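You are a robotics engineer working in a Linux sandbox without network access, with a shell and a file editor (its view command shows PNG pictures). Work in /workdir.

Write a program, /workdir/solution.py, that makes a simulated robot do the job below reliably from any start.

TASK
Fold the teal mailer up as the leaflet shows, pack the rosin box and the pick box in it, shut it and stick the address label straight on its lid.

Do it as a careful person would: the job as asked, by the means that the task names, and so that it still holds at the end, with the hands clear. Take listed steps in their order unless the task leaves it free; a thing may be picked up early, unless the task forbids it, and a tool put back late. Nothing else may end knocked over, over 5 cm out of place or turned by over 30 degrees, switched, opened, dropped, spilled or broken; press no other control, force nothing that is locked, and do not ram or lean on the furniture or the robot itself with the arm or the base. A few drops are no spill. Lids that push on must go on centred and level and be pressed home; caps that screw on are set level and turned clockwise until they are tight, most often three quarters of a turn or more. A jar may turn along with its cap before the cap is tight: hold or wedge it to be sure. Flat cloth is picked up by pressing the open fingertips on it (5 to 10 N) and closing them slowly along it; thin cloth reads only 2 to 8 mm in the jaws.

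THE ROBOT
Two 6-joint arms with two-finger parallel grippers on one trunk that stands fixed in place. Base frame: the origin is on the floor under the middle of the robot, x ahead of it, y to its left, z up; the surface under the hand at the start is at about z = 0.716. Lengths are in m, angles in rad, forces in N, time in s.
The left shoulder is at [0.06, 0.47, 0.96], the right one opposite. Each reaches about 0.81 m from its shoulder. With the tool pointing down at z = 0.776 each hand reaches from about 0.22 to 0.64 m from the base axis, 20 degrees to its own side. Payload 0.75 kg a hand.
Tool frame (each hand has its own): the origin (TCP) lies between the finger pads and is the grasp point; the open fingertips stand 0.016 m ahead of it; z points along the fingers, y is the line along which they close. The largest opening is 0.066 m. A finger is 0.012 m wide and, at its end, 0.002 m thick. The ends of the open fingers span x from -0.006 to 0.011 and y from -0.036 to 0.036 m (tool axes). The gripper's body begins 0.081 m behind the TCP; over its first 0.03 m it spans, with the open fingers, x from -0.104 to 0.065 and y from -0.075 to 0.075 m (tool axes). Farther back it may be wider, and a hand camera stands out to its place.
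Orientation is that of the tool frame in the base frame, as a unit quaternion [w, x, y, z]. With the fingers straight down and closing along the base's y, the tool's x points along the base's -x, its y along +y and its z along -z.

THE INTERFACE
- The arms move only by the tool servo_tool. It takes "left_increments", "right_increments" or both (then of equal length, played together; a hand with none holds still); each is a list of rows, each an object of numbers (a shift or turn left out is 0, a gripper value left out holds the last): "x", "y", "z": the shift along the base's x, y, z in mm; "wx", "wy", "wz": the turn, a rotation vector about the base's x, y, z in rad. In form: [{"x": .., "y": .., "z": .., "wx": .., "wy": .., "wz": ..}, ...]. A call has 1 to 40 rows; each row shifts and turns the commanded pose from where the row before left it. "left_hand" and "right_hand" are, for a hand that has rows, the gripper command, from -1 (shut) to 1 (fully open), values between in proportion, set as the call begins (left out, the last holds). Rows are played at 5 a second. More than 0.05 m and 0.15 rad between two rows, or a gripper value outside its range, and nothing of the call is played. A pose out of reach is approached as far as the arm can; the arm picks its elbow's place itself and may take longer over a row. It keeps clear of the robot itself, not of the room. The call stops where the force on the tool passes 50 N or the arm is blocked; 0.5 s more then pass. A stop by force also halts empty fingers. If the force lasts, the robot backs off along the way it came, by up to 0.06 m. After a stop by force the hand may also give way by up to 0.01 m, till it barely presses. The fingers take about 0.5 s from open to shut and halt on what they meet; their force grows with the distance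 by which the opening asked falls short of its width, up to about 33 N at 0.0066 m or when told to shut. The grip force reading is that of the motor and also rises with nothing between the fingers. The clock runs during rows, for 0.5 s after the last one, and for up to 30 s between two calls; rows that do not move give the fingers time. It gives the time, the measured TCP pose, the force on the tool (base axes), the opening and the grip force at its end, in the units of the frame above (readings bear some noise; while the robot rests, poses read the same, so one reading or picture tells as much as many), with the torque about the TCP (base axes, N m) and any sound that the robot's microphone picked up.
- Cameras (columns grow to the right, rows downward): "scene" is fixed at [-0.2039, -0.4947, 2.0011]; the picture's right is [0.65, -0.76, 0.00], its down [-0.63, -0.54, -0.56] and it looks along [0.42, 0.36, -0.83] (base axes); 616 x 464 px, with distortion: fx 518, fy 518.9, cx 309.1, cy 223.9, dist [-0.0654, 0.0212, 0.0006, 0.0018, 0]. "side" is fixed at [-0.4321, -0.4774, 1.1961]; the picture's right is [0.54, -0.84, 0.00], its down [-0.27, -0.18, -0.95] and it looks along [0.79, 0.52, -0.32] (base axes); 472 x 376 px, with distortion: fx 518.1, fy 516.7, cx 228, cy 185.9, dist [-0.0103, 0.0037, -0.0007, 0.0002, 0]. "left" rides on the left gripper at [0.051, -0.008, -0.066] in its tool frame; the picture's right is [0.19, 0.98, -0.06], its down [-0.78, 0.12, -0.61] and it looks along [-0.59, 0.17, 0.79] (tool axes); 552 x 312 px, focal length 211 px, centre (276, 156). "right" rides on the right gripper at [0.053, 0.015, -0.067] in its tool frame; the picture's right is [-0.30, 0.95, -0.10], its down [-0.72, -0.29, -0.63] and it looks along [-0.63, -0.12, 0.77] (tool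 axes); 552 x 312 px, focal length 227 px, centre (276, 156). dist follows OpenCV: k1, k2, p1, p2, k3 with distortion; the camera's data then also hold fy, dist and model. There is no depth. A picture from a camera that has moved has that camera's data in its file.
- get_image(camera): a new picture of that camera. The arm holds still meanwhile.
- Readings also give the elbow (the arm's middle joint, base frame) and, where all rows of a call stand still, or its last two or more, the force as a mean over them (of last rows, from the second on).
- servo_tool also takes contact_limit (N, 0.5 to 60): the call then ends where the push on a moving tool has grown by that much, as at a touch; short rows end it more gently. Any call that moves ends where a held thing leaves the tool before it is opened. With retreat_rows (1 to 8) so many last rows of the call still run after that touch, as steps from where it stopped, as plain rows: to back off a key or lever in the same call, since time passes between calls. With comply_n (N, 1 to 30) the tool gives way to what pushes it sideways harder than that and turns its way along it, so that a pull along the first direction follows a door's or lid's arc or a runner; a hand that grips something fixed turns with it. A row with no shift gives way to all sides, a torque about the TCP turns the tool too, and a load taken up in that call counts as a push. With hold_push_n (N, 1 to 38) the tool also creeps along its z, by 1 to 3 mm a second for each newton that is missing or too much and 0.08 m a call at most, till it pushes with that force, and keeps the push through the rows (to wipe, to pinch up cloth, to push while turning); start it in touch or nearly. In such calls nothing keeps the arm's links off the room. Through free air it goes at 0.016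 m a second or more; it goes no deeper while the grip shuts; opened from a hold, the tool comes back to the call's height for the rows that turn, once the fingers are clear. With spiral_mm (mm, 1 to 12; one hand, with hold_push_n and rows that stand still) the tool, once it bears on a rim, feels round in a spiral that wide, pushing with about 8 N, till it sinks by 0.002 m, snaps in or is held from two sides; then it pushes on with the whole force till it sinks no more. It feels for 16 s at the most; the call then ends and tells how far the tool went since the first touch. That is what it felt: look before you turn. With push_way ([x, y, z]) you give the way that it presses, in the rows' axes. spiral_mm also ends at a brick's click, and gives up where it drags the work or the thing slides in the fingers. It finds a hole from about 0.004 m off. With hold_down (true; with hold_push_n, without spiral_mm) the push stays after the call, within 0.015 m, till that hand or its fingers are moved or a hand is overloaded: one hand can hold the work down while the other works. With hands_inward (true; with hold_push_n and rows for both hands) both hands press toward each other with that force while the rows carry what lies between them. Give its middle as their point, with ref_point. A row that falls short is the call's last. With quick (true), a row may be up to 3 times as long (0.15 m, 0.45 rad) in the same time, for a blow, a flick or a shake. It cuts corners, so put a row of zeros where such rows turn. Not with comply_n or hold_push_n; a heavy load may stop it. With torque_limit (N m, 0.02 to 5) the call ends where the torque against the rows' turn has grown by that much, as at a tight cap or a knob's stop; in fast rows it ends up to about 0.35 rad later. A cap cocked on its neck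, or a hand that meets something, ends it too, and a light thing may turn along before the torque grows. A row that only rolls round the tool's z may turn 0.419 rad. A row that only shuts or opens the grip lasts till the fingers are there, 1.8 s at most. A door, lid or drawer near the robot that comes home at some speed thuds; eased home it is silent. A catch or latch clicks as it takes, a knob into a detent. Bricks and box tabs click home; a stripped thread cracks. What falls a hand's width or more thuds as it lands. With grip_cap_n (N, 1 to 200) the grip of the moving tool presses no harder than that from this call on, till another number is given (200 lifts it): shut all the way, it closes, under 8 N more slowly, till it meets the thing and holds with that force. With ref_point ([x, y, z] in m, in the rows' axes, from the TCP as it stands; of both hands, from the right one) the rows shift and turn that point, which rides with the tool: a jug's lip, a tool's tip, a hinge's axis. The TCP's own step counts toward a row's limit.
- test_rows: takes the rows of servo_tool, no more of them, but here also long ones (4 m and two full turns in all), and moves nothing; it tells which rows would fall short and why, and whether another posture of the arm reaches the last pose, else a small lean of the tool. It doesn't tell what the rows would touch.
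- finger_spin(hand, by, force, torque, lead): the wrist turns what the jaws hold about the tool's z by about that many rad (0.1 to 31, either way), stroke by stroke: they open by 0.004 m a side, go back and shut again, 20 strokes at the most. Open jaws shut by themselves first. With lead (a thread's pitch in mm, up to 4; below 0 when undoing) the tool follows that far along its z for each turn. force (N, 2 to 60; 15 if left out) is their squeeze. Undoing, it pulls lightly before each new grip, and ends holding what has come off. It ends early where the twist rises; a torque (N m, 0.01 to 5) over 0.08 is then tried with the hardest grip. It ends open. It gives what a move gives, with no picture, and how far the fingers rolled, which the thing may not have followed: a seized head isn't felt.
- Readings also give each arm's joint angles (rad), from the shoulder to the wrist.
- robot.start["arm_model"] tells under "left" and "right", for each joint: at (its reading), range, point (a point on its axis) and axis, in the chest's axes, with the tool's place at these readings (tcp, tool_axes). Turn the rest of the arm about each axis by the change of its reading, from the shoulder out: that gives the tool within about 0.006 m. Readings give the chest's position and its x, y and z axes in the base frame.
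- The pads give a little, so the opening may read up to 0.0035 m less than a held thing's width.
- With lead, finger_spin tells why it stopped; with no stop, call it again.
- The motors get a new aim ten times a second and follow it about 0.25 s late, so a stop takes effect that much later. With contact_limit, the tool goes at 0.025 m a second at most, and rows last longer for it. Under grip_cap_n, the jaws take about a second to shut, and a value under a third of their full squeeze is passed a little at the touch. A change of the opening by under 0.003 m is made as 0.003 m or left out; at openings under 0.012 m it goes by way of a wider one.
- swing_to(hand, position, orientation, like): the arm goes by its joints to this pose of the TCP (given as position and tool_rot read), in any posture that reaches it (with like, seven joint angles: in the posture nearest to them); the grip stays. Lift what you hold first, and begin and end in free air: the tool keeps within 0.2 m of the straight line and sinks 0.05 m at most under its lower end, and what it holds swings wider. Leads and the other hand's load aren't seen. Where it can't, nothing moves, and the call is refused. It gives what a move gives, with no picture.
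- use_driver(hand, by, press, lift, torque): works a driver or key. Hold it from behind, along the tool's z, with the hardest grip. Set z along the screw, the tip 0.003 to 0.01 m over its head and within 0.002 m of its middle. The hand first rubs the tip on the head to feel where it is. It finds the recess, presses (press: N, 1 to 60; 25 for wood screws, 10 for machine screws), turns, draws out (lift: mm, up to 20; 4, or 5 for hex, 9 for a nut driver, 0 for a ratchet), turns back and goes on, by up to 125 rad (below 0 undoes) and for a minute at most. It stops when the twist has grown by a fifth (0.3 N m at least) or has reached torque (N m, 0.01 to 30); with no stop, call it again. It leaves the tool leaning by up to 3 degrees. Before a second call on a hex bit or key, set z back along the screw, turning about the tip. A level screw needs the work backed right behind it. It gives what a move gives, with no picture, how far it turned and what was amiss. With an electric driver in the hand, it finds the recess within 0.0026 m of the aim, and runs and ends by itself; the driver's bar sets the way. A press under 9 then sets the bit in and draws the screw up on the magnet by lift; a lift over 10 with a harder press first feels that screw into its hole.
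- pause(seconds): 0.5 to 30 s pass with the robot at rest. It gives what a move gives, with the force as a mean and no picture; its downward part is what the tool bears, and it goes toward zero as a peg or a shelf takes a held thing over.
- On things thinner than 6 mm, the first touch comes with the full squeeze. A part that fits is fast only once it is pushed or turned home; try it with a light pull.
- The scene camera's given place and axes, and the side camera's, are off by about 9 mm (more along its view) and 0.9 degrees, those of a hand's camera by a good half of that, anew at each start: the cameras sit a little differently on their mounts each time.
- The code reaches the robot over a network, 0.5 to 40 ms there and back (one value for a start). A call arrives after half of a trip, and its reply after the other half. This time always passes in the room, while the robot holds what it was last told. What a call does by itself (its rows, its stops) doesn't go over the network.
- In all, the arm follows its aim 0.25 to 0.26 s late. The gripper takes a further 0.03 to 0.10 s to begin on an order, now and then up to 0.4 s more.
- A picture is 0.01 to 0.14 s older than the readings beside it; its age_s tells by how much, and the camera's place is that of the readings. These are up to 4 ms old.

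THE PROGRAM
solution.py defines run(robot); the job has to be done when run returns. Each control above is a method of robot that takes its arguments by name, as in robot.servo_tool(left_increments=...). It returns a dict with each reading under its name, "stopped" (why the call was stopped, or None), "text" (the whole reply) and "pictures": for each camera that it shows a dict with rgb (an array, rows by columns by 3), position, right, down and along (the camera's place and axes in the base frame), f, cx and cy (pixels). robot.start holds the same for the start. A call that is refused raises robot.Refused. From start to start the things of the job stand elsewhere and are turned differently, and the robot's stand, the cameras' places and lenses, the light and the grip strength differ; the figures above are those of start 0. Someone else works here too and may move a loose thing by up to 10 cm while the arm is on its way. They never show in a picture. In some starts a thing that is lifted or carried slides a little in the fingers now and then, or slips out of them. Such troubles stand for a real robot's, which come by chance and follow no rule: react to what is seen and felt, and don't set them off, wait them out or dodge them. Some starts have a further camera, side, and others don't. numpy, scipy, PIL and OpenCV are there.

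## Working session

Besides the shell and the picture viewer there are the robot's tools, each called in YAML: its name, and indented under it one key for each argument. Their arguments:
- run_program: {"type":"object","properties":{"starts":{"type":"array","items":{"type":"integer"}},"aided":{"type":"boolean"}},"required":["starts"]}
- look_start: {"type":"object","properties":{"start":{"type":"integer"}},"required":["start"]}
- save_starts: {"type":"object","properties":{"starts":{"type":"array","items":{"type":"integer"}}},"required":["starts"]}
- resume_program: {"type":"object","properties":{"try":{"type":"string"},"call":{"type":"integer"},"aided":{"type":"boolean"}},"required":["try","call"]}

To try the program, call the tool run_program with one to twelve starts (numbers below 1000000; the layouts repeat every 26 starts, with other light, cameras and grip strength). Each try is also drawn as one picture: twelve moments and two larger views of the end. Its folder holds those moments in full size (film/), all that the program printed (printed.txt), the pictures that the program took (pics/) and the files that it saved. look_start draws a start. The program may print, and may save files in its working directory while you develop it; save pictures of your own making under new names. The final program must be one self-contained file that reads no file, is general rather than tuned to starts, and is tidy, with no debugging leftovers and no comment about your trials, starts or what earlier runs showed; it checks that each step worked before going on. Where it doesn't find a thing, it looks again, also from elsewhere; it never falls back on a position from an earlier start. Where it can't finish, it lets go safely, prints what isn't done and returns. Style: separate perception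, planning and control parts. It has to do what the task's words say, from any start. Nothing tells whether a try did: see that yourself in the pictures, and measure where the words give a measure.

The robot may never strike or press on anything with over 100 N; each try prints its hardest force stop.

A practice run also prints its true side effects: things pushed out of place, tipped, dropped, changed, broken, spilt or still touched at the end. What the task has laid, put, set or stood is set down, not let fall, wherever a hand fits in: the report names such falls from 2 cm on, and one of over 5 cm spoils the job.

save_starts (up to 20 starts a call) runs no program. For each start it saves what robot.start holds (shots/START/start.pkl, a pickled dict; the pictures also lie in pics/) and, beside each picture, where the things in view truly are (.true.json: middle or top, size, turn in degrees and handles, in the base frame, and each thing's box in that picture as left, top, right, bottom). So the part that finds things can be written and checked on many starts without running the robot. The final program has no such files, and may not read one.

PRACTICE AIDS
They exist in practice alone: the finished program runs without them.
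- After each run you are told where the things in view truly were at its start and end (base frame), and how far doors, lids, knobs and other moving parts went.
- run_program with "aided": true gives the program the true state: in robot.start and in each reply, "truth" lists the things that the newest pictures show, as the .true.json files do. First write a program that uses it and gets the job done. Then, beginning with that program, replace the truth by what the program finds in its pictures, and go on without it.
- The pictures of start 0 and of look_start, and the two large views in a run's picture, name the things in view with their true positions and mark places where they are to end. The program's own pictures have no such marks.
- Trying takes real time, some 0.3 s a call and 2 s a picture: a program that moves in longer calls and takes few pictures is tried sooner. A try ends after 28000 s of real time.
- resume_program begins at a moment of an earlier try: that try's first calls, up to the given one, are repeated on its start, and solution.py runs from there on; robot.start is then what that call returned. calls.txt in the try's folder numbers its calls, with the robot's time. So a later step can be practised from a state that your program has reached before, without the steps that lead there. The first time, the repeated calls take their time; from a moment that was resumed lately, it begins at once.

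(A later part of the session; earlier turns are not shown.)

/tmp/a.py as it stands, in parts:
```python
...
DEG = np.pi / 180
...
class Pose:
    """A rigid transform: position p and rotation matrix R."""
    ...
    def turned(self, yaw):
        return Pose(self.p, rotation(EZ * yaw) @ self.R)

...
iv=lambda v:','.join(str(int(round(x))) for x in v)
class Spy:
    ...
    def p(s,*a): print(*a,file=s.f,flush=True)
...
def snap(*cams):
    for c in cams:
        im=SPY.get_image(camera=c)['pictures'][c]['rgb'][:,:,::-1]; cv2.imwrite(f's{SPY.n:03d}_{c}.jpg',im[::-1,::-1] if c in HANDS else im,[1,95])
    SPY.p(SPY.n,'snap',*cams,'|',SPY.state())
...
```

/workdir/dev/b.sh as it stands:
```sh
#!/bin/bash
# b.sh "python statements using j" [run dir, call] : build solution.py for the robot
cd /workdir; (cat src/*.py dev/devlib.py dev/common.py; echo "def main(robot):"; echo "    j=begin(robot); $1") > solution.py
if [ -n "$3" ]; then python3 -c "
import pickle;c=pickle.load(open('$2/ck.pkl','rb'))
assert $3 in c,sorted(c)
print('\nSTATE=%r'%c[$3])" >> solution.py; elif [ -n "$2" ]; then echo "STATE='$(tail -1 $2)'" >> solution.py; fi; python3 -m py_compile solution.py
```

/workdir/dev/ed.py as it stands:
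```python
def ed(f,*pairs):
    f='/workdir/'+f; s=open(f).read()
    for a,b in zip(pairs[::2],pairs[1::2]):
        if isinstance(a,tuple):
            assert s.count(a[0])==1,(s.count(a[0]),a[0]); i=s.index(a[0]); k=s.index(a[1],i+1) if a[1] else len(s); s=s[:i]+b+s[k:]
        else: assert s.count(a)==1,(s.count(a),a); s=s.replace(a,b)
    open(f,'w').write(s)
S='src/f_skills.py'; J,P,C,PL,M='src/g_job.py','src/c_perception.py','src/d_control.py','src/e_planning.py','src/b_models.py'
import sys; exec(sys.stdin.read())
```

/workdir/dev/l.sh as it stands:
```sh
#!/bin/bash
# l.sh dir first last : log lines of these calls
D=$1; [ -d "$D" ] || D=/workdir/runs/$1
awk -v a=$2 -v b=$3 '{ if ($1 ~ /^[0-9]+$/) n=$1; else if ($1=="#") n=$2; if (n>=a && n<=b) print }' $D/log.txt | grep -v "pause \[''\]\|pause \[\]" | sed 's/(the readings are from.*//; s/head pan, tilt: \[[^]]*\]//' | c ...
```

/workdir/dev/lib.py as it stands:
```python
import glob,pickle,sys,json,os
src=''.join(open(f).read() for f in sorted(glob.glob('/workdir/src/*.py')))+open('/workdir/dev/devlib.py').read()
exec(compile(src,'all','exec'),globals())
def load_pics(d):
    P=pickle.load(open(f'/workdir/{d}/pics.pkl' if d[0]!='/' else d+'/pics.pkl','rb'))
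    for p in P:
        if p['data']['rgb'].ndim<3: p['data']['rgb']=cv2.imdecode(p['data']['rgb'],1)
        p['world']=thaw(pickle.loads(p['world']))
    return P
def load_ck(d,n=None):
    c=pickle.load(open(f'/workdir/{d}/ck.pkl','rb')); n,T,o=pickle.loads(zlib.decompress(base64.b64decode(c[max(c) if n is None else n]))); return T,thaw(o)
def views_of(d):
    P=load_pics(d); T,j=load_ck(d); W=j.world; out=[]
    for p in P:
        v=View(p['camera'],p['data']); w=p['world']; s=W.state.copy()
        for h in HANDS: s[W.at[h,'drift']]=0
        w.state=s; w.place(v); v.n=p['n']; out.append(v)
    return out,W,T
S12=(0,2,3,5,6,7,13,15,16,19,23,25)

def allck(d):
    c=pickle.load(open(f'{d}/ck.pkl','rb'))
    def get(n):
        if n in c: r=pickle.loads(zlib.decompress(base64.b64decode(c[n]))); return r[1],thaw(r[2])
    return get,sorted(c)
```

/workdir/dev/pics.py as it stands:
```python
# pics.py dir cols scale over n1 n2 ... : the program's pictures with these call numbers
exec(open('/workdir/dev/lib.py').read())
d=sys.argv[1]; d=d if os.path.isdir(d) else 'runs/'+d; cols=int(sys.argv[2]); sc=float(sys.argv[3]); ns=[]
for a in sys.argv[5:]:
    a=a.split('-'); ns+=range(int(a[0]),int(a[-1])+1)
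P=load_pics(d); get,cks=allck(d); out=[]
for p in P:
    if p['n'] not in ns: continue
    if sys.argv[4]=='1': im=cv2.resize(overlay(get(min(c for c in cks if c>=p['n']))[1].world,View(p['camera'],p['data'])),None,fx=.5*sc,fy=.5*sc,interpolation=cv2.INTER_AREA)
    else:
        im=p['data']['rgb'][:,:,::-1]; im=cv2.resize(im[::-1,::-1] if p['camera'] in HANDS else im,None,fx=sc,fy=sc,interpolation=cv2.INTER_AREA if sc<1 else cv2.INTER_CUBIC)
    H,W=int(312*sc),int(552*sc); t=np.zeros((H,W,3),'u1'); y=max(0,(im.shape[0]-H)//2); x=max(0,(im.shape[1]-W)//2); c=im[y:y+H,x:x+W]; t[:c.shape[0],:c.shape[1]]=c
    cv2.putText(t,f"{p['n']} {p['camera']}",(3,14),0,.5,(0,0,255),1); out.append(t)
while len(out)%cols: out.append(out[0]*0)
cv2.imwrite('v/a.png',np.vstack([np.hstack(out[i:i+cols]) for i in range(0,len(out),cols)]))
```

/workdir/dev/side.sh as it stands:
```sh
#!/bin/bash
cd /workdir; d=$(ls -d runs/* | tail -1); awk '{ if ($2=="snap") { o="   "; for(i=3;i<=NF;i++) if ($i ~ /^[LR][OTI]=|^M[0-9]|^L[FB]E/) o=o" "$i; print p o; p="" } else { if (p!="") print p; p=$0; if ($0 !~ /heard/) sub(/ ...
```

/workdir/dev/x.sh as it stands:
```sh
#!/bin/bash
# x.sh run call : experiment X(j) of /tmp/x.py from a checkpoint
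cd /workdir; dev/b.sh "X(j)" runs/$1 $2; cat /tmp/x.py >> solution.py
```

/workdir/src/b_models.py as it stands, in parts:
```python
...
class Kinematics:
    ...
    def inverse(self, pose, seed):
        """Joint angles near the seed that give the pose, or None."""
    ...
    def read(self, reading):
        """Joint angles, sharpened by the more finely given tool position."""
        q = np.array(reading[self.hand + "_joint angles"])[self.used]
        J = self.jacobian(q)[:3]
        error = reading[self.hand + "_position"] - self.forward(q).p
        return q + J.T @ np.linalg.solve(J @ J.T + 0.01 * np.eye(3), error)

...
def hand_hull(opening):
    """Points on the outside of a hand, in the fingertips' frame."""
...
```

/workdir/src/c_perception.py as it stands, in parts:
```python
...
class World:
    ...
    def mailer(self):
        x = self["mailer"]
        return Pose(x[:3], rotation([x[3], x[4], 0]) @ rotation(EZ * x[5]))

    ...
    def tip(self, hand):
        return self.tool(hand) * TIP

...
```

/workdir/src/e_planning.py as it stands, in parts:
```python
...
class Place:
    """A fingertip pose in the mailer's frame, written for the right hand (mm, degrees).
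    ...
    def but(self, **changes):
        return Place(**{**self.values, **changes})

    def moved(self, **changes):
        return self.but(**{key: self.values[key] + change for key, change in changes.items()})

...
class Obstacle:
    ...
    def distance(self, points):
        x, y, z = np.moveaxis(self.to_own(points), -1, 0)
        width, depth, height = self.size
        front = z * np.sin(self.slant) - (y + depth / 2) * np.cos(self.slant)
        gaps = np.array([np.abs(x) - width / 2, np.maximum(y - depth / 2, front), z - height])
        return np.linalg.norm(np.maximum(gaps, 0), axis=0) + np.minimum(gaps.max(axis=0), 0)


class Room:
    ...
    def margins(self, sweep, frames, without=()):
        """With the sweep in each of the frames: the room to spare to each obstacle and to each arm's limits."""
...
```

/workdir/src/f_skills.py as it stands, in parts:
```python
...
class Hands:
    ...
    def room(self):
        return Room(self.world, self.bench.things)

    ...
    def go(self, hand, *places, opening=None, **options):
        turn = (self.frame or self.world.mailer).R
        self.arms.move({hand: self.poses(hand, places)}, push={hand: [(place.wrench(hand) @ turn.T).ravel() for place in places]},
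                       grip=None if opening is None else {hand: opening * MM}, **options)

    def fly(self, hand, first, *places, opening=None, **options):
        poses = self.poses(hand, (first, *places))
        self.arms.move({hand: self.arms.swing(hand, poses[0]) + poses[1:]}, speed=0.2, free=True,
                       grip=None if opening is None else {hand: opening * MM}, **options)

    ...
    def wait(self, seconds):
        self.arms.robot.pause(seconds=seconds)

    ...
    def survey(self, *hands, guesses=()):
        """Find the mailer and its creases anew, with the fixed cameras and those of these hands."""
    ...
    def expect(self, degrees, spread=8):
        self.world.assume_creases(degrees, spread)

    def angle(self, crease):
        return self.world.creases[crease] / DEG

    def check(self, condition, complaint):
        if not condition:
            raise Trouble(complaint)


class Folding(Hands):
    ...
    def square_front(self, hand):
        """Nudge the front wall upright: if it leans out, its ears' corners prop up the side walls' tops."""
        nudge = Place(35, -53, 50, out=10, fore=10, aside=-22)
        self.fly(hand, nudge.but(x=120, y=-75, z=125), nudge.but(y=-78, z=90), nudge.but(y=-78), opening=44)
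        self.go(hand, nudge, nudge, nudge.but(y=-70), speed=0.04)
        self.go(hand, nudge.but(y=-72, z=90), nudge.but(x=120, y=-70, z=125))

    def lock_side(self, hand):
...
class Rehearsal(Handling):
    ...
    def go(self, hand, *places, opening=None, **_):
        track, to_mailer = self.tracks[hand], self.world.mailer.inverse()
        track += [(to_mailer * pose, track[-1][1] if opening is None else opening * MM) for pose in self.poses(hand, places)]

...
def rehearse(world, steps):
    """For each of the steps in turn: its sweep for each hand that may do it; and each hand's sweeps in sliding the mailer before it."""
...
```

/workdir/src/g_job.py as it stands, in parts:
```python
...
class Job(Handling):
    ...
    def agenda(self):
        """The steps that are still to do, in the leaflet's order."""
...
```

resume_program:
  try: "105_start81"
  call: 318
  aided: true

```text
start 81: the program ran to its end; ended at 763 s after 32 calls; force stops 0; side effects: kit mailer right side is still touched; picture: runs/108_start81/film.png
truly, at the start (base frame, m): teal mailer middle [0.329, -0.173, 0.724], turned -88.0 degrees; rosin box middle [0.344, 0.181, 0.733], turned -124.0 degrees; teal mailer inside top [0.333, -0.173, 0.726], turned -88.0 degrees; pick box middle [0.439, 0.17, 0.732], turned 140.0 degrees; address label middle [0.272, -0.466, 0.798], turned -111.0 degrees; teal mailer right back ear middle [0.417, -0.284, 0.724], turned to 0.0 degrees (shut 90.0, open 0.0); teal mailer right outer wall middle [0.334, -0.298, 0.724], turned to -0.0 degrees (shut 90.0, open 0.0); teal mailer right wall top middle [0.335, -0.333, 0.724], turned to 0.0 degrees (shut 90.0, open 0.0); teal mailer right inner wall middle [0.336, -0.367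, 0.724], turned to 0.0 degrees (shut 90.0, open 0.0); teal mailer back wall middle [0.415, -0.17, 0.724], turned to -0.0 degrees (shut 90.0, open 0.0); teal mailer right front ear middle [0.249, -0.29, 0.724], turned to -0.0 degrees (shut 90.0, open 0.0); teal mailer right lid wing middle [0.502, -0.272, 0.724], turned to 0.0 degrees (shut 90.0, open 0.0); teal mailer left inner wall middle [0.322, 0.021, 0.724], turned to 0.0 degrees (shut 90.0, open 0.0); teal mailer left wall top middle [0.323, -0.014, 0.724], turned to 0.0 degrees (shut 90.0, open 0.0); label feeder middle [0.31, -0.48, 0.76], turned -111.0 degrees; teal mailer left outer wall middle [0.324, -0.049, 0.724], turned to -0.0 degrees (shut 90.0, open 0.0)
truly, at the end (base frame, m): teal mailer middle [0.4, -0.006, 0.724], turned -92.0 degrees; rosin box middle [0.334, 0.363, 0.733], turned -124.0 degrees; teal mailer inside top [0.404, -0.006, 0.726], turned -92.0 degrees; pick box middle [0.432, 0.363, 0.732], turned 140.0 degrees; address label middle [0.272, -0.466, 0.798], turned -111.0 degrees; teal mailer right wall top middle [0.395, -0.166, 0.724], turned to 0.8 degrees (shut 90.0, open 0.0); teal mailer right outer wall middle [0.396, -0.131, 0.724], turned to -0.1 degrees (shut 90.0, open 0.0); teal mailer right inner wall middle [0.394, -0.2, 0.724], turned to -0.1 degrees (shut 90.0, open 0.0); teal mailer right front ear middle [0.367, -0.094, 0.755], turned to 92.4 degrees (shut 90.0, open 0.0); teal mailer right back ear middle [0.429, -0.095, 0.755], turned to 94.1 degrees (shut 90.0, open 0.0); teal mailer left lid wing middle [0.463, 0.097, 0.84], turned to 0.8 degrees (shut 90.0, open 0.0); teal mailer left front ear middle [0.372, 0.089, 0.755], turned to 79.9 degrees (shut 90.0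, open 0.0); teal mailer left inner wall middle [0.406, 0.177, 0.748], turned to 50.9 degrees (shut 90.0, open 0.0); teal mailer left back ear middle [0.435, 0.081, 0.755], turned to 93.3 degrees (shut 90.0, open 0.0); teal mailer right lid wing middle [0.457, -0.113, 0.84], turned to 0.7 degrees (shut 90.0, open 0.0); teal mailer left outer wall middle [0.404, 0.119, 0.724], turned to 0.1 degrees (shut 90.0, open 0.0)
truly, parts that move: teal mailer right back ear turns from 90 (shut) to 0 (open) degrees: 0 at the start, 0 to 94.1 on the way, 94.1 at the end; teal mailer right outer wall turns from 90 (shut) to 0 (open) degrees: -0 at the start, -0.1 to 2.5 on the way, -0.1 at the end; teal mailer right wall top turns from 90 (shut) to 0 (open) degrees: 0 at the start, 0 to 0.8 on the way, 0.8 at the end; teal mailer right inner wall turns from 90 (shut) to 0 (open) degrees: 0 at the start, -0.1 to 0 on the way, -0.1 at the end; teal mailer back wall turns from 90 (shut) to 0 (open) degrees: -0 at the start, -0 to 92.6 on the way, 89.7 at the end; teal mailer right front ear turns from 90 (shut) to 0 (open) degrees: -0 at the start, -0 to 92.5 on the way, 92.4 at the end; teal mailer right lid wing turns from 90 (shut) to 0 (open) degrees: 0 at the start, 0 to 0.7 on the way, 0.7 at the end; teal mailer left inner wall turns from 90 (shut) to 0 (open) degrees: 0 at the start, 0 to 51.2 on the way, 50.9 at the end
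```

```bash
cd /workdir && dev/side.sh
```

```text
319 L -54,-9,96 w66.1     LFE=95 LBE=93 LI=7? RT=1 M394,-5,724/-90
321 L -206,-20,137     LFE=95? LBE=93? LT=-1 LI=51 RT=1 M394,-5,724/-90
323 L -200,16,63 w14.3 
324 L -65,12,60 e-3,-3,-14 w13.6     LFE=95 LBE=98 LT=-1 LI=51? RT=1 M395,-5,724/-91
326 L -63,13,56 e-1,-2,-12 F-5,-11,26 w12.9 
327 pause []
328 L -212,-15,145 w14.3     LFE=95 LBE=99? LT=-1 LI=51 RT=1 M399,-5,724/-92
  see 298/730 599/742 621/750 err -2,0/0.7 LT+13 LI-16
# 332 square_front left
333 L -37,-55,52 e-2,1,-1 w44.4 
334 L -34,-48,53 
335 L -120,-47,128 
# 335 lock_side left
336 L -159,-4,65 w50.4 
337 L -72,-3,40 
338 L -86,-1,24 w42.3 
339 L -92,-2,26 w33.3 
340 L -94,-2,26 w26.2 
341 L -93,0,33 e1,2,7 w6.3 
342 L -96,0,27 e-1,2,1 w7.7 
343 L -99,1,23 e-4,3,-3 F3,1,18 
344 L -100,1,23 e-5,3,-3 F2,3,24 
345 L -100,1,23 e-6,3,-3 F1,2,30 
346 L -100,1,23 e-5,3,-3 F-6,-4,18 
347 L -99,1,23 e-4,3,-3 F-9,-5,20 
348 L -96,1,31 e-1,4,1 w6.6 
349 L -89,-1,31 w39.9 
350 L -130,-20,119 
TROUBLE 350 the tabs did not click into their slots < lock_side X
EXC Trouble('the tabs did not click into their slots') X>g>lock_side>check
   raise Trouble(complaint)
```

```bash
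cd /workdir && cat > /tmp/x.py <<'E'
def X(j):
    hand='left'; self=j
    hook = Place(227, -8, 3, out=4, fore=4, twist=-90, aside=-33)
    self.go(hand, *[hook.but(x=x, z=z) for x, z in ((216, 3), (211, 22), (200, 40))], hook.but(x=188, z=46, out=12)); snap('left')
    curl = ((177, 44), (170, 30), (164, 42), (152, 59), (132, 76), (110, 86), (88, 90))
    self.go(hand, *[hook.but(x=x, z=z, out=12, fore=np.interp(x, (120, 200), (16, 4)), aside=-22) for x, z in curl[:3]], opening=44, speed=0.08); snap('left')
    self.go(hand, *[hook.but(x=x, z=z, out=12, fore=np.interp(x, (120, 200), (16, 4)), aside=-22) for x, z in curl[3:]], opening=44, speed=0.08); snap('left')
    j.go(hand, hook.but(x=140, z=125, fore=16), hook.but(x=240, y=-20, z=135)); snap('left')
    top = Place(62, 15, 74, out=72)
    self.fly(hand, top.but(x=215, z=130, out=25), top.but(x=200, z=62, out=30), opening=14)
    self.go(hand,top.but(x=165, z=62, out=38), top.but(x=135, z=80, out=50), top.but(x=100, z=98, out=66), top.but(x=70, z=97), top.but(z=85, press=2), top.but(press=10), speed=0.08); snap('left')
    self.go(hand, top.but(z=68, press=20))
    self.wait(8)
    self.go(hand, top, top.moved(z=20), top.moved(x=80, z=50), top.moved(x=150, y=-30, z=70)); snap('left')
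    self.expect({hand + " outer": 50, hand + " top": 53, hand + " inner": 36})
    self.survey(hand, guesses=[{hand + " outer": 0, hand + " top": 0, hand + " inner": 30}])
    self.square_front(hand); self.lock_side(hand); snap('left')
E
dev/x.sh 105_start81 318
```

```text
(no output)
```

resume_program:
  try: "105_start81"
  call: 318
  aided: true

```text
start 81: the program ran to its end; ended at 764 s after 35 calls; force stops 0; side effects: kit mailer right side is still touched; picture: runs/109_start81/film.png
truly, at the start (base frame, m): teal mailer middle [0.329, -0.173, 0.724], turned -88.0 degrees; rosin box middle [0.344, 0.181, 0.733], turned -124.0 degrees; teal mailer inside top [0.333, -0.173, 0.726], turned -88.0 degrees; pick box middle [0.439, 0.17, 0.732], turned 140.0 degrees; address label middle [0.272, -0.466, 0.798], turned -111.0 degrees; teal mailer right back ear middle [0.417, -0.284, 0.724], turned to 0.0 degrees (shut 90.0, open 0.0); teal mailer right outer wall middle [0.334, -0.298, 0.724], turned to -0.0 degrees (shut 90.0, open 0.0); teal mailer right wall top middle [0.335, -0.333, 0.724], turned to 0.0 degrees (shut 90.0, open 0.0); teal mailer right inner wall middle [0.336, -0.367, 0.724], turned to 0.0 degrees (shut 90.0, open 0.0); teal mailer back wall middle [0.415, -0.17, 0.724], turned to -0.0 degrees (shut 90.0, open 0.0); teal mailer right front ear middle [0.249, -0.29, 0.724], turned to -0.0 degrees (shut 90.0, open 0.0); teal mailer right lid wing middle [0.502, -0.272, 0.724], turned to 0.0 degrees (shut 90.0, open 0.0); teal mailer left inner wall middle [0.322, 0.021, 0.724], turned to 0.0 degrees (shut 90.0, open 0.0); teal mailer left wall top middle [0.323, -0.014, 0.724], turned to 0.0 degrees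 (shut 90.0, open 0.0); label feeder middle [0.31, -0.48, 0.76], turned -111.0 degrees; teal mailer left outer wall middle [0.324, -0.049, 0.724], turned to -0.0 degrees (shut 90.0, open 0.0)
truly, at the end (base frame, m): teal mailer middle [0.396, -0.005, 0.724], turned -90.0 degrees; rosin box middle [0.334, 0.363, 0.733], turned -124.0 degrees; teal mailer inside top [0.4, -0.005, 0.726], turned -90.0 degrees; pick box middle [0.432, 0.363, 0.732], turned 140.0 degrees; address label middle [0.272, -0.466, 0.798], turned -111.0 degrees; teal mailer right wall top middle [0.395, -0.165, 0.724], turned to 0.8 degrees (shut 90.0, open 0.0); teal mailer right outer wall middle [0.395, -0.13, 0.724], turned to -0.1 degrees (shut 90.0, open 0.0); teal mailer right inner wall middle [0.395, -0.199, 0.724], turned to -0.1 degrees (shut 90.0, open 0.0); teal mailer right front ear middle [0.364, -0.093, 0.755], turned to 92.4 degrees (shut 90.0, open 0.0); teal mailer right back ear middle [0.427, -0.093, 0.755], turned to 94.1 degrees (shut 90.0, open 0.0); teal mailer left wall top middle [0.396, 0.085, 0.788], turned to 80.3 degrees (shut 90.0, open 0.0); teal mailer left lid wing middle [0.454, 0.1, 0.84], turned to 0.8 degrees (shut 90.0, open 0.0); teal mailer left outer wall middle [0.396, 0.089, 0.756], turned to 89.6 degrees (shut 90.0, open 0.0); teal mailer left inner wall middle [0.396, 0.082, 0.757], turned to 98.9 degrees (shut 90.0, open 0.0); teal mailer left back ear middle [0.427, 0.085, 0.755], turned to 89.5 degrees (shut 90.0, open 0.0); teal mailer right lid wing middle [0.453, -0.11, 0.84], turned to 0.7 degrees (shut 90.0, open 0.0)
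truly, parts that move: teal mailer right back ear turns from 90 (shut) to 0 (open) degrees: 0 at the start, 0 to 94.1 on the way, 94.1 at the end; teal mailer right outer wall turns from 90 (shut) to 0 (open) degrees: -0 at the start, -0.1 to 0.7 on the way, -0.1 at the end; teal mailer right wall top turns from 90 (shut) to 0 (open) degrees: 0 at the start, 0 to 0.8 on the way, 0.8 at the end; teal mailer right inner wall turns from 90 (shut) to 0 (open) degrees: 0 at the start, -0.1 to 0 on the way, -0.1 at the end; teal mailer back wall turns from 90 (shut) to 0 (open) degrees: -0 at the start, -0 to 86.1 on the way, 86.1 at the end; teal mailer right front ear turns from 90 (shut) to 0 (open) degrees: -0 at the start, -0 to 92.5 on the way, 92.4 at the end; teal mailer right lid wing turns from 90 (shut) to 0 (open) degrees: 0 at the start, 0 to 0.7 on the way, 0.7 at the end; teal mailer left inner wall turns from 90 (shut) to 0 (open) degrees: 0 at the start, 0 to 119.4 on the way, 98.9 at the end
```

```bash
cd /workdir && dev/side.sh
```

```text
319 L -159,-6,52 e-3,2,-1 w66.1     LFE=95 LBE=93 LT=13 LI=46 RT=1 M394,-5,724/-90
321 L -145,-6,47 e-3,3,0 w44.4     LFE=95 LBE=93 LO=8 LT=13 LI=57 RT=1 M394,-5,724/-90
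323 L -67,-8,95     LFE=95 LBE=93 LO=73 LT=10 LI=53 RT=1 M394,-5,724/-90
325 L -207,-20,137     LFE=95? LBE=93? LO=33 LT=1 LI=29 RT=1 M394,-5,724/-90
327 L -202,17,62 e-2,2,0 w14.0 
328 L -61,17,70 e1,2,-4 F-1,-3,16     LFE=97 LBE=95 LO=91 LT=63 LI=48 RT=1 M394,-5,724/-91
330 L -61,17,68 e1,2,0 F2,-4,30 
331 pause []
332 L -211,-13,145 e1,2,1     LFE=90? LBE=91? LO=50 LT=57 LI=37 RT=1 M394,-5,724/-91
  see 499/800 573/745 561/745 err 0,1/0.1 RW-6
# 336 square_front left
337 L -36,-57,53 w44.1 
338 L -34,-47,52 e1,1,-2 
339 L -118,-46,130 e2,2,1 
# 339 lock_side left
340 L -160,-3,68 w50.0 
341 L -73,-2,41 
342 L -86,-2,27 w42.0 
343 L -87,-2,29 e5,0,3 w33.3 
344 L -89,-1,30 e5,2,4 w26.9 
345 R 141,-8,5 F-4,-5,26 w59.8 
346 L -89,-1,30 e5,1,4 w27.6 
347 L -89,-1,33 e6,2,7 w14.7 
348 L -90,-2,31 e5,1,5 w16.4 
349 L -91,-2,29 e4,1,3 F6,1,15 w17.5 | LT=80 LI=100 heard: click, click
350 L -91,-3,31 e4,0,1 w17.1 
351 L -91,-3,28 e-2,0,-4 w40.3 
352 L -132,-22,116 e-2,-2,-4     LFE=90 LBE=90 LO=90 LT=80 LI=99 RT=1 M396,-5,724/-90
```

```bash
cd /workdir && python3 dev/ed.py <<'E'
ed(S,('        curl = ((216, 3, 4)','        self.go(hand, hook.but(x=140, z=125'),'''        self.go(hand, *[hook.but(x=x, z=z) for x, z in ((216, 3), (211, 22), (200, 40))], hook.but(x=188, z=46, out=12))
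        curl = ((177, 44), (170, 30), (164, 42), (152, 59), (132, 76), (110, 86), (88, 90))
        self.go(hand, *[hook.but(x=x, z=z, out=12, fore=np.interp(x, (120, 200), (16, 4)), aside=-22) for x, z in curl],
                opening=44, speed=0.08)
''','''        self.expect({hand + " outer": 50, hand + " top": 53, hand + " inner": 36})
''','''        self.expect({hand + " outer": 50, hand + " top": 53, hand + " inner": 36})
        self.survey(hand, guesses=[{hand + " outer": 0, hand + " top": 0}])
        self.check(self.angle(hand + " outer") > 25, "the side wall has slipped off the finger")
''')
E
CUT=200 dev/l.sh 105_start114 205 232; echo; CUT=250 dev/l.sh 105_start79 55 70
```

```text
205 R -7,-5,48 e-2,-4,1 w44.4 | front=127 M392,11,724/-94
206 R -11,12,40 e-6,-1,15 F-2,-4,16 w43.2 | front=144 LFE=-15 RFE=-15 M401,13,724/-92
208 R 100,-59,108 w44.0 | front=88 LFE=-12 RFE=-12
  see 421/749 446/697 446/697 err 4,2/-0.3
212 R 225,-72,150 w66.0 |
213 L -151,-2,105 | lid=1 M401,13,725/-93
214 L -224,-72,149 w66.0 |
  see 874/1289 871/1257 876/1240 877/1237 err 4,1/0.7
# 218 fold_ears left
219 R 146,0,15 w60.0 |
220 R 146,0,6 F1,-1,22 | back=88 M402,13,725/-93
221 R 146,1,6 F-5,-1,28 |
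222 R 146,1,6 F-2,-1,33 |
  see 557/915 548/911 err 4,2/0.6
226 L -124,105,59 e-24,-1,43 w0.0 | the left wrist leant on something, up to 26 N stopped in row 13 (left hand): the arm was blocked; the commanded pose is now the measured one
227 R 147,1,6 F-6,-1,24 | M403,13,725/-93
TROUBLE 227 a move was cut short < fold_ears perform
# 227 recover
228 L -183,105,123 e-1,0,6 w22.0 |
229 L -283,-117,265 e-2,1,5 w66.0 |
230 R 200,-2,69 e1,-1,-2 w66.0 | M402,12,725/-93
231 R 320,-94,256 e1,-1,-4 |
  see 977/1314 985/1319 974/1369 err 3,1/0.2

# 55 take_box left pick box
56 L -246,136,126 |
  note pick box 0.98 440,218/101 err 0,-3,-10/0
58 L -246,139,53 e0,0,2 |
  note pick box 0.96 441,218/101 err 1,-3,-10/0
60 L -246,140,34 |
  note pick box 0.95 441,218/102 err 1,-3,-10/1
62 L -245,140,30 |
63 L -246,140,5 |
64 L -245,141,5 w41.4 | P440,220,734/-79
65 L -247,141,38 w13.3 | P441,222,733/-76 stopped in row 4 (left hand): the held thing left the tool; the commanded pose is now the measured one
66 R 233,-99,259 |
TROUBLE 66 a move was cut short < take_box clear_boxes
# 66 recover
67 L -247,141,38 w0.0 |
68 L -246,152,120 e1,-2,-2 w21.8 |
69 L -354,17,256 e0,-1,-4 w65.9 |
70 R 232,-100,343 |
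```

```bash
cd /workdir && sed -n 46,250p src/e_planning.py; sed -n 178,206p src/b_models.py
```

```text
class Sweep:
    """The room that hands and card take up during some work, in the frame of the thing worked on."""

    def __init__(self, tracks, card=(), cell=12 * MM):
        """tracks: for each hand, its fingertip poses with the opening at each; card: further points."""
        self.tools, points = {}, [np.reshape(card, (-1, 3))]
        for hand, track in tracks.items():
            self.tools[hand] = [pose * TIP.inverse() for pose, _ in track]
            for (before, _), (pose, opening) in zip(track[:1] + track, track):
                twist, hull = pose.twist_to(before), hand_hull(opening)
                steps = int(np.linalg.norm(twist[:3]) / 0.02 + np.linalg.norm(twist[3:]) / 0.2) + 1
                points += [pose.nudged(twist * step / steps)(hull) for step in range(steps)]
        points = np.vstack(points)
        points = points[points[:, 2].argsort()]
        self.points = points[np.unique(np.round(points[:, :2] / cell), axis=0, return_index=True)[1]]

    @staticmethod
    def of(hand, places, opening):
        return Sweep({hand: [(place.pose(hand), opening * MM) for place in places]}, cell=4 * MM)


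class Obstacle:
    """An upright block on the table; its front may lean back."""

    def __init__(self, pose, size, slant=0.0):
        self.to_own, self.size, self.slant = pose.inverse(), size, slant

    def distance(self, points):
        x, y, z = np.moveaxis(self.to_own(points), -1, 0)
        width, depth, height = self.size
        front = z * np.sin(self.slant) - (y + depth / 2) * np.cos(self.slant)
        gaps = np.array([np.abs(x) - width / 2, np.maximum(y - depth / 2, front), z - height])
        return np.linalg.norm(np.maximum(gaps, 0), axis=0) + np.minimum(gaps.max(axis=0), 0)


class Room:
    """Judges where work can be done."""

    def __init__(self, world, things):
        self.world = world
        shapes = {"stand": (STAND, STAND_SLANT), "feeder": (FEEDER,), **{name: (size,) for name, size in BOXES.items()}}
        self.obstacles = {name: Obstacle(pose, *shapes[name]) for name, pose in things.items() if name in shapes}
        self.obstacles["robot's deck"] = Obstacle(Pose(), DECK)
        for hand, arm in world.arms.items():
            self.obstacles[f"{hand} arm's foot"] = Obstacle(Pose(arm.points[0] * EY), (2 * 0.156, 0.19, 0.905))
        if "feeder" in things:
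            self.obstacles["label"] = Obstacle(things["feeder"] * LABEL_ON_FEEDER, (*LABEL, 0))
        if "wall" in things:
            self.obstacles["wall"] = Obstacle(things["wall"] * Pose(EY / 2), (3, 1, 1))

    def margins(self, sweep, frames, without=()):
        """With the sweep in each of the frames: the room to spare to each obstacle and to each arm's limits."""
        origins, turns = np.array([frame.p for frame in frames])[:, None], np.array([frame.R for frame in frames])
        points = origins + sweep.points @ turns.transpose(0, 2, 1)
        margins = {name: obstacle.distance(points).min(axis=1) for name, obstacle in self.obstacles.items() if name not in without}
        for hand, tools in sweep.tools.items():
            positions = origins + np.array([tool.p for tool in tools]) @ turns.transpose(0, 2, 1)
            margins[hand] = 0.1 * self.world.arms[hand].ease(positions, turns[:, None] @ [tool.R for tool in tools]).min(axis=1)
        return margins

    def margin(self, sweep, frames, without=()):
        return np.min(list(self.margins(sweep, frames, without).values()), axis=0)


def way_between(start, goal):
    return [start.toward(goal, share) for share in np.linspace(0, 1, 7)]


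def apart(pose, other):
    """How far the mailer's edges are from each other in two poses."""
    return np.linalg.norm(pose.twist_to(other) * [1, 1, 0, 0, 0, 0.15])


WORK_ROOM = 16 * MM
DRAG_ROOM = 22 * MM


def plan_stations(room, sweeps, drags, failures=0):
    """Where the mailer should lie for each of the coming steps (None: where it is), and which hand does it.

    For each step, sweeps has its sweep for each hand that may do it, and drags has each hand's choice of sweeps
    in sliding the mailer before it. Tight places are weighed against more sliding;
    the first step wants more room after each of its failures.
    """
    def tightness(margins, enough):
        return (np.maximum(enough - np.max(margins, axis=0), 0) / (9 * MM)) ** 2

    here = room.world.mailer
    stations = [here] + [Pose([x, y, here.p[2]]).turned(yaw * DEG) for x in np.arange(0.31, 0.42, 0.015)
                         for y in np.arange(-0.12, 0.125, 0.02) for yaw in range(-114, -65, 8)]
    spots = np.array([np.r_[station.p[:2], 0.25 * station.yaw] for station in stations])
    sliding = 1 + 5 * np.linalg.norm(spots - spots[:, None], axis=2) - np.eye(len(stations))
    awkward = 8 * np.sum((spots - [0.375, 0, -np.pi / 8]) ** 2, axis=1)
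    cost, choices = 0, []
    for options, choices_of_hands in zip(sweeps[::-1], drags[::-1]):
        margins = np.array([room.margin(sweep, stations, BOXES) for sweep in options.values()])
        cramped = sum(tightness([room.margin(sweep, stations, BOXES) for sweep in choice], DRAG_ROOM) for choice in choices_of_hands)
        wanted = WORK_ROOM * (1 + failures / 2 * (options is sweeps[0]))
        total = sliding + (sliding > 0) * (cramped + cramped[:, None]) + cost + awkward + tightness(margins, wanted)
        cost = total.min(axis=1)
        choices.insert(0, (total.argmin(axis=1), np.array(list(options))[margins.argmax(axis=0)]))
    plan, at = [], 0
    for best_next, best_hand in choices:
        plan.append((None if best_next[at] == at else stations[best_next[at]], str(best_hand[best_next[at]])))
        at = best_next[at]
    return plan


def plan_slide(room, goal):
    """The stations by which the mailer slides to the goal clear of the other things."""
    here, card = room.world.mailer, Sweep({}, card_points(room.world.creases))
    if room.margin(card, way_between(here, goal)[1:], BOXES).min() > 8 * MM:
        return [goal]

    def worth(via):
        frames = way_between(here, via)[1:] + way_between(via, goal)
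        return min(room.margin(card, frames, BOXES).min(), 12 * MM) - 0.03 * np.linalg.norm(via.p - (here.p + goal.p) / 2)

    shifts = np.linspace(-0.06, 0.06, 5)
    return [max((Pose((here.p + goal.p) / 2 + [x, y, 0], here.toward(goal, share).R)
                 for x in shifts for y in shifts for share in (0.5, 0.1, 0.9)), key=worth), goal]


def roomiest(room, hand, options, frames, enough):
    """Of a hand's options (places, opening), the first with room enough in all the frames, else the least tight."""
    return max(options, key=lambda option: min(room.margin(Sweep.of(hand, *option), frames).min(), enough))


BOX_GRIP = Place(0, 0, 7, fore=10, twist=-90)
BOX_LIFT = 32


def plan_box_grip(room, name, pose, hands=HANDS):
    """The room to spare, the hand and the way round in which a box is best taken."""
    frames = [pose.turned(turn * DEG) for turn in ((0, 180, 90, 270) if BOXES[name][0] == BOXES[name][1] else (0, 180))]
    options = []
    for hand in hands:
        margins = room.margin(Sweep.of(hand, [BOX_GRIP, BOX_GRIP.moved(z=120)], BOXES[name][0] / MM + 18), frames, [name])
        options += [(min(margin, 20 * MM), hand, frame) for margin, frame in zip(margins, frames)]
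    return max(options, key=lambda option: option[0])


def work_area(world, plan, sweeps):
    """Points low over the table that the mailer or a hand will pass."""
    here, card, points = world.mailer, Sweep({}, card_points(world.creases)).points, []
    for (station, hand), options in zip(plan, sweeps):
        if station:
            points += [frame(card) for frame in way_between(here, station)]
        here = station or here
        points.append(here(options[hand].points))
    points = np.vstack(points)
    return cKDTree(points[points[:, 2] < world.table + 35 * MM, :2])


def plan_parking(room, bench, busy, name, hand, start):
    """The nearest spot of bare table outside the work area to which the hand can carry a box."""
    bare = (bench.bare > 0) | (np.linalg.norm(bench.chart.points - start.p, axis=2) < 0.06)
    spots = bench.chart.points[::4, ::4][cv2.blur(bare.astype(np.float32), (25, 25))[::4, ::4] > 0.97]
    spots = spots[(busy.query(spots[:, :2])[0] > 0.085) & (np.linalg.norm(spots - start.p, axis=1) < 0.45)]
    frames = [Pose(spot, start.R).turned(turn * DEG) for spot in spots for turn in (0, -40, 40, -80, 80)]
    if not frames:
        return None
    margins = room.margin(Sweep.of(hand, [BOX_GRIP, BOX_GRIP.moved(z=120)], 66), frames, [name])
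    margins = np.minimum(margins, room.margin(Sweep({}, rectangle(BOXES[name], 0.015)), frames, [name]))
    costs = [np.linalg.norm(start.twist_to(frame) * [1, 1, 1, 0, 0, 0.1]) for frame in frames] - 30 * np.minimum(margins, 20 * MM)

    def carrying_room(frame):
        track = [(each * BOX_GRIP.moved(z=BOX_LIFT).pose(hand), FULL_OPENING) for each in way_between(start, frame)[1:]]
        return min(room.margin(Sweep({hand: track}), [Pose()], BOXES)[0], 8 * MM)

    return max((frames[index] for index in costs.argsort()[:40]), key=carrying_room)


LABEL_GRIPS = [Place(18, -36, 0, out=out, twist=90, swing=swing) for out, swing in ((70, 18), (62, 9), (48, 3), (42, 18))]
LABEL_VIEWS = [Place(-10, -10, 75, fore=-8, twist=90), Place(45, -5, 65, out=46, fore=-10, twist=90),
               Place(20, 10, 75, out=32, fore=-14, twist=90), Place(40, -45, 45, out=38, twist=90, swing=24),
               Place(55, -42, 38, out=52, twist=90, swing=16)]


def plan_label_views(room, hand, label):
    """The two best places that the hand can look at the label from."""
    return sorted(LABEL_VIEWS, key=lambda place: -min(room.margin(Sweep.of(hand, [place], 66), [label])[0], 16 * MM))[:2]


def label_approach(grip):
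    x, y = polar(28, -grip.values["swing"])
    return grip.moved(x=1.6 * x, y=1.6 * y, z=45), grip.moved(x=x, y=y, z=3), grip


def plan_label_grip(room, feeder, enough=20 * MM):
    """Whether a hand gets at the label past the robot's deck; that hand, and its flattest grip that does."""
    options = [(hand, grip) for grip in LABEL_GRIPS for hand in sorted(HANDS, key=lambda hand: SIDE[hand] * feeder.p[1])]
    margins = [room.margin(Sweep.of(hand, label_approach(grip), 20), [feeder * LABEL_ON_FEEDER], ("feeder", "label", *BOXES))[0]
               for hand, grip in options]
    return max(margins) > 0.8 * enough, *options[np.minimum(margins, enough).argmax()]


def plan_nudge(room, hand, feeder):
    """The poses through which a push on its near corner swings the feeder: a little beyond the first where the label can be taken."""
    arc = [feeder * Pose.about(-0.16 * SIDE[hand] * EX, EZ, SIDE[hand] * angle * DEG) for angle in range(0, 23, 2)]
    return arc[:4 + next((i for i, pose in enumerate(arc) if plan_label_grip(room, pose)[0]), len(arc))]



PANELS = die_cut()
CREASES = [name for name in PANELS if name != "floor"]


# The other things: footprint and height in metres. The boxes' sizes vary by about a tenth.
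BOXES = {"rosin box": (0.040, 0.040, 0.022), "pick box": (0.046, 0.076, 0.021)}
BOX_BAND = 0.38  # the share of a box's length that the white band across its middle takes up
LABEL = (0.060, 0.085)
FEEDER = (0.120, 0.118, 0.075)
LABEL_ON_FEEDER = Pose([0, -0.040, FEEDER[2]])
STAND = (0.420, 0.193, 0.265)
STAND_SLANT = 28 * DEG
DECK = (0.352, 1.3, 0.830)  # the block that bears the arms, around the base frame's origin


def rectangle(size, grown=0.0):
    return np.array([[1, 1, 0], [-1, 1, 0], [-1, -1, 0], [1, -1, 0]]) * (np.r_[size[:2], 0] / 2 + grown)


def panel_poses(floor, angles):
    """Where each panel's flat coordinates go for these crease angles."""
    poses = {"floor": floor}
    for name in CREASES:
        panel = PANELS[name]
        poses[name] = poses[panel.parent] * Pose.about(panel.pivot, panel.axis, angles.get(name, 0.0))
    return poses
```

```bash
cd /workdir && cat > /tmp/t.py <<'E'
exec(open('/workdir/dev/lib.py').read())
T,j=load_ck('runs/105_start114',218)
print([k for k in T if 'mailer' not in k]); print({k:(iv(p.p*1e3),round(p.yaw/DEG)) for k,p in j.bench.things.items()})
sw,dr=rehearse(j.world,j.agenda()[:1])
for f in (j.world.mailer,Pose([.385,-.02,j.world.mailer.p[2]]).turned(-np.pi/2)):
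  print({k:round(v[0]*1e3) for k,v in j.room.margins(sw[0]['left'],[f]).items()})
T,j2=load_ck('runs/105_start114',227); tip=j2.world.tip('left'); h=hand_hull(0); d=j.room.obstacles['stand'].distance(tip(h)); print(d.min(),h[d.argmin()],tip(h[d.argmin()]),j.bench.things['stand'].inverse()(tip(h[d.argmin()])))
print(j2.arms.reading['left_elbow'],j2.world.joints['left'],tip([0,0,-.235]))
E
python3 /tmp/t.py; grep -n "def hand_hull" -A22 src/b_models.py; grep "plan\|note stand" runs/105_start114/log.txt | cut -c1-200; grep "note stand" runs/*_start{10,36,62,88,114}/log.txt; python3 dev/pics.py 105_start114 2 1.2 0 215-217 232-235
```

```text
['rosin box', 'pick box', 'address label', 'label feeder']
{'stand': ('902,-668,721', -52), 'feeder': ('382,-348,721', -104), 'pick box': ('366,376,721', 81), 'rosin box': ('254,456,721', 87)}
{'stand': 391, 'feeder': 35, 'pick box': 87, 'rosin box': 168, "robot's deck": 54, "left arm's foot": 127, "right arm's foot": 154, 'label': 59, 'left': 28, 'right': 51}
{'stand': 379, 'feeder': -1, 'pick box': 118, 'rosin box': 181, "robot's deck": 28, "left arm's foot": 119, "right arm's foot": 126, 'label': 29, 'left': 25, 'right': 54}
0.6603145616926552 [-0.117  0.025 -0.109] [0.54116546 0.14119192 0.94241039] [-0.85980386  0.2138468   0.22134902]
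[0.3071, 0.3791, 1.1161] [ 0.35300408  0.84017057  1.42501805  1.13331934  0.94031408 -2.00399944] [0.52555763 0.31405701 0.93440695]
124:def hand_hull(opening):
125-    """Points on the outside of a hand, in the fingertips' frame."""
126-    half = opening / 2 / MM
127-    points = [(x, half + y, -back) for back, y, xs in ((0, 1, (-5, 5)), (20, 10, (-12, 9)), (40, 19, (-19, 13)), (60, 27, (-26, 18)))
128-              for x in xs]
129-    points += [(x, y, z) for x in (-20, 20) for y in (15, 45, 75) for z in (-88, -112)]
130-    points += [(63, 22, z) for z in (-84, -103)]
131-    points += [(x, 25, z) for x in (-60, -90, -117) for z in (-109, -150)]
132-    points += [(x, 25, z) for x in (-25, 25) for z in (-150, -180, -210, -240)]
133-    return np.vstack([points, np.multiply(points, [1, -1, 1])]) * MM
134-
135-
136-# The mailer's frame: origin in the middle of its floor, in the card's middle plane;
137-# x to its right, y toward the lid, z up. The die cut is given in millimetres.
138-CARD = 3 * MM
139-
140-
141-class Panel:
142-    def __init__(self, parent, pivot, axis, outline):
143-        outline = np.array(outline, float)
144-        if cv2.contourArea(outline.astype(np.float32), oriented=True) < 0:
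145-            outline = outline[::-1]
146-        self.parent = parent
  note stand 0.99 902,-668/-52
  plan R385,20/-90 L L R L R L R L L L R L L R R L L
  plan L400,20/-90 L L R L L R R L L
runs/086_start36/log.txt:  note stand 1.48 554,496/-94
runs/097_start62/log.txt:  note stand 1.43 558,496/-94
runs/100_start62/log.txt:  note stand 1.43 558,496/-94
runs/103_start88/log.txt:  note stand 1.36 550,484/-94
runs/105_start114/log.txt:  note stand 0.99 902,-668/-52grep: runs/*_start10/log.txt: No such file or directory
```

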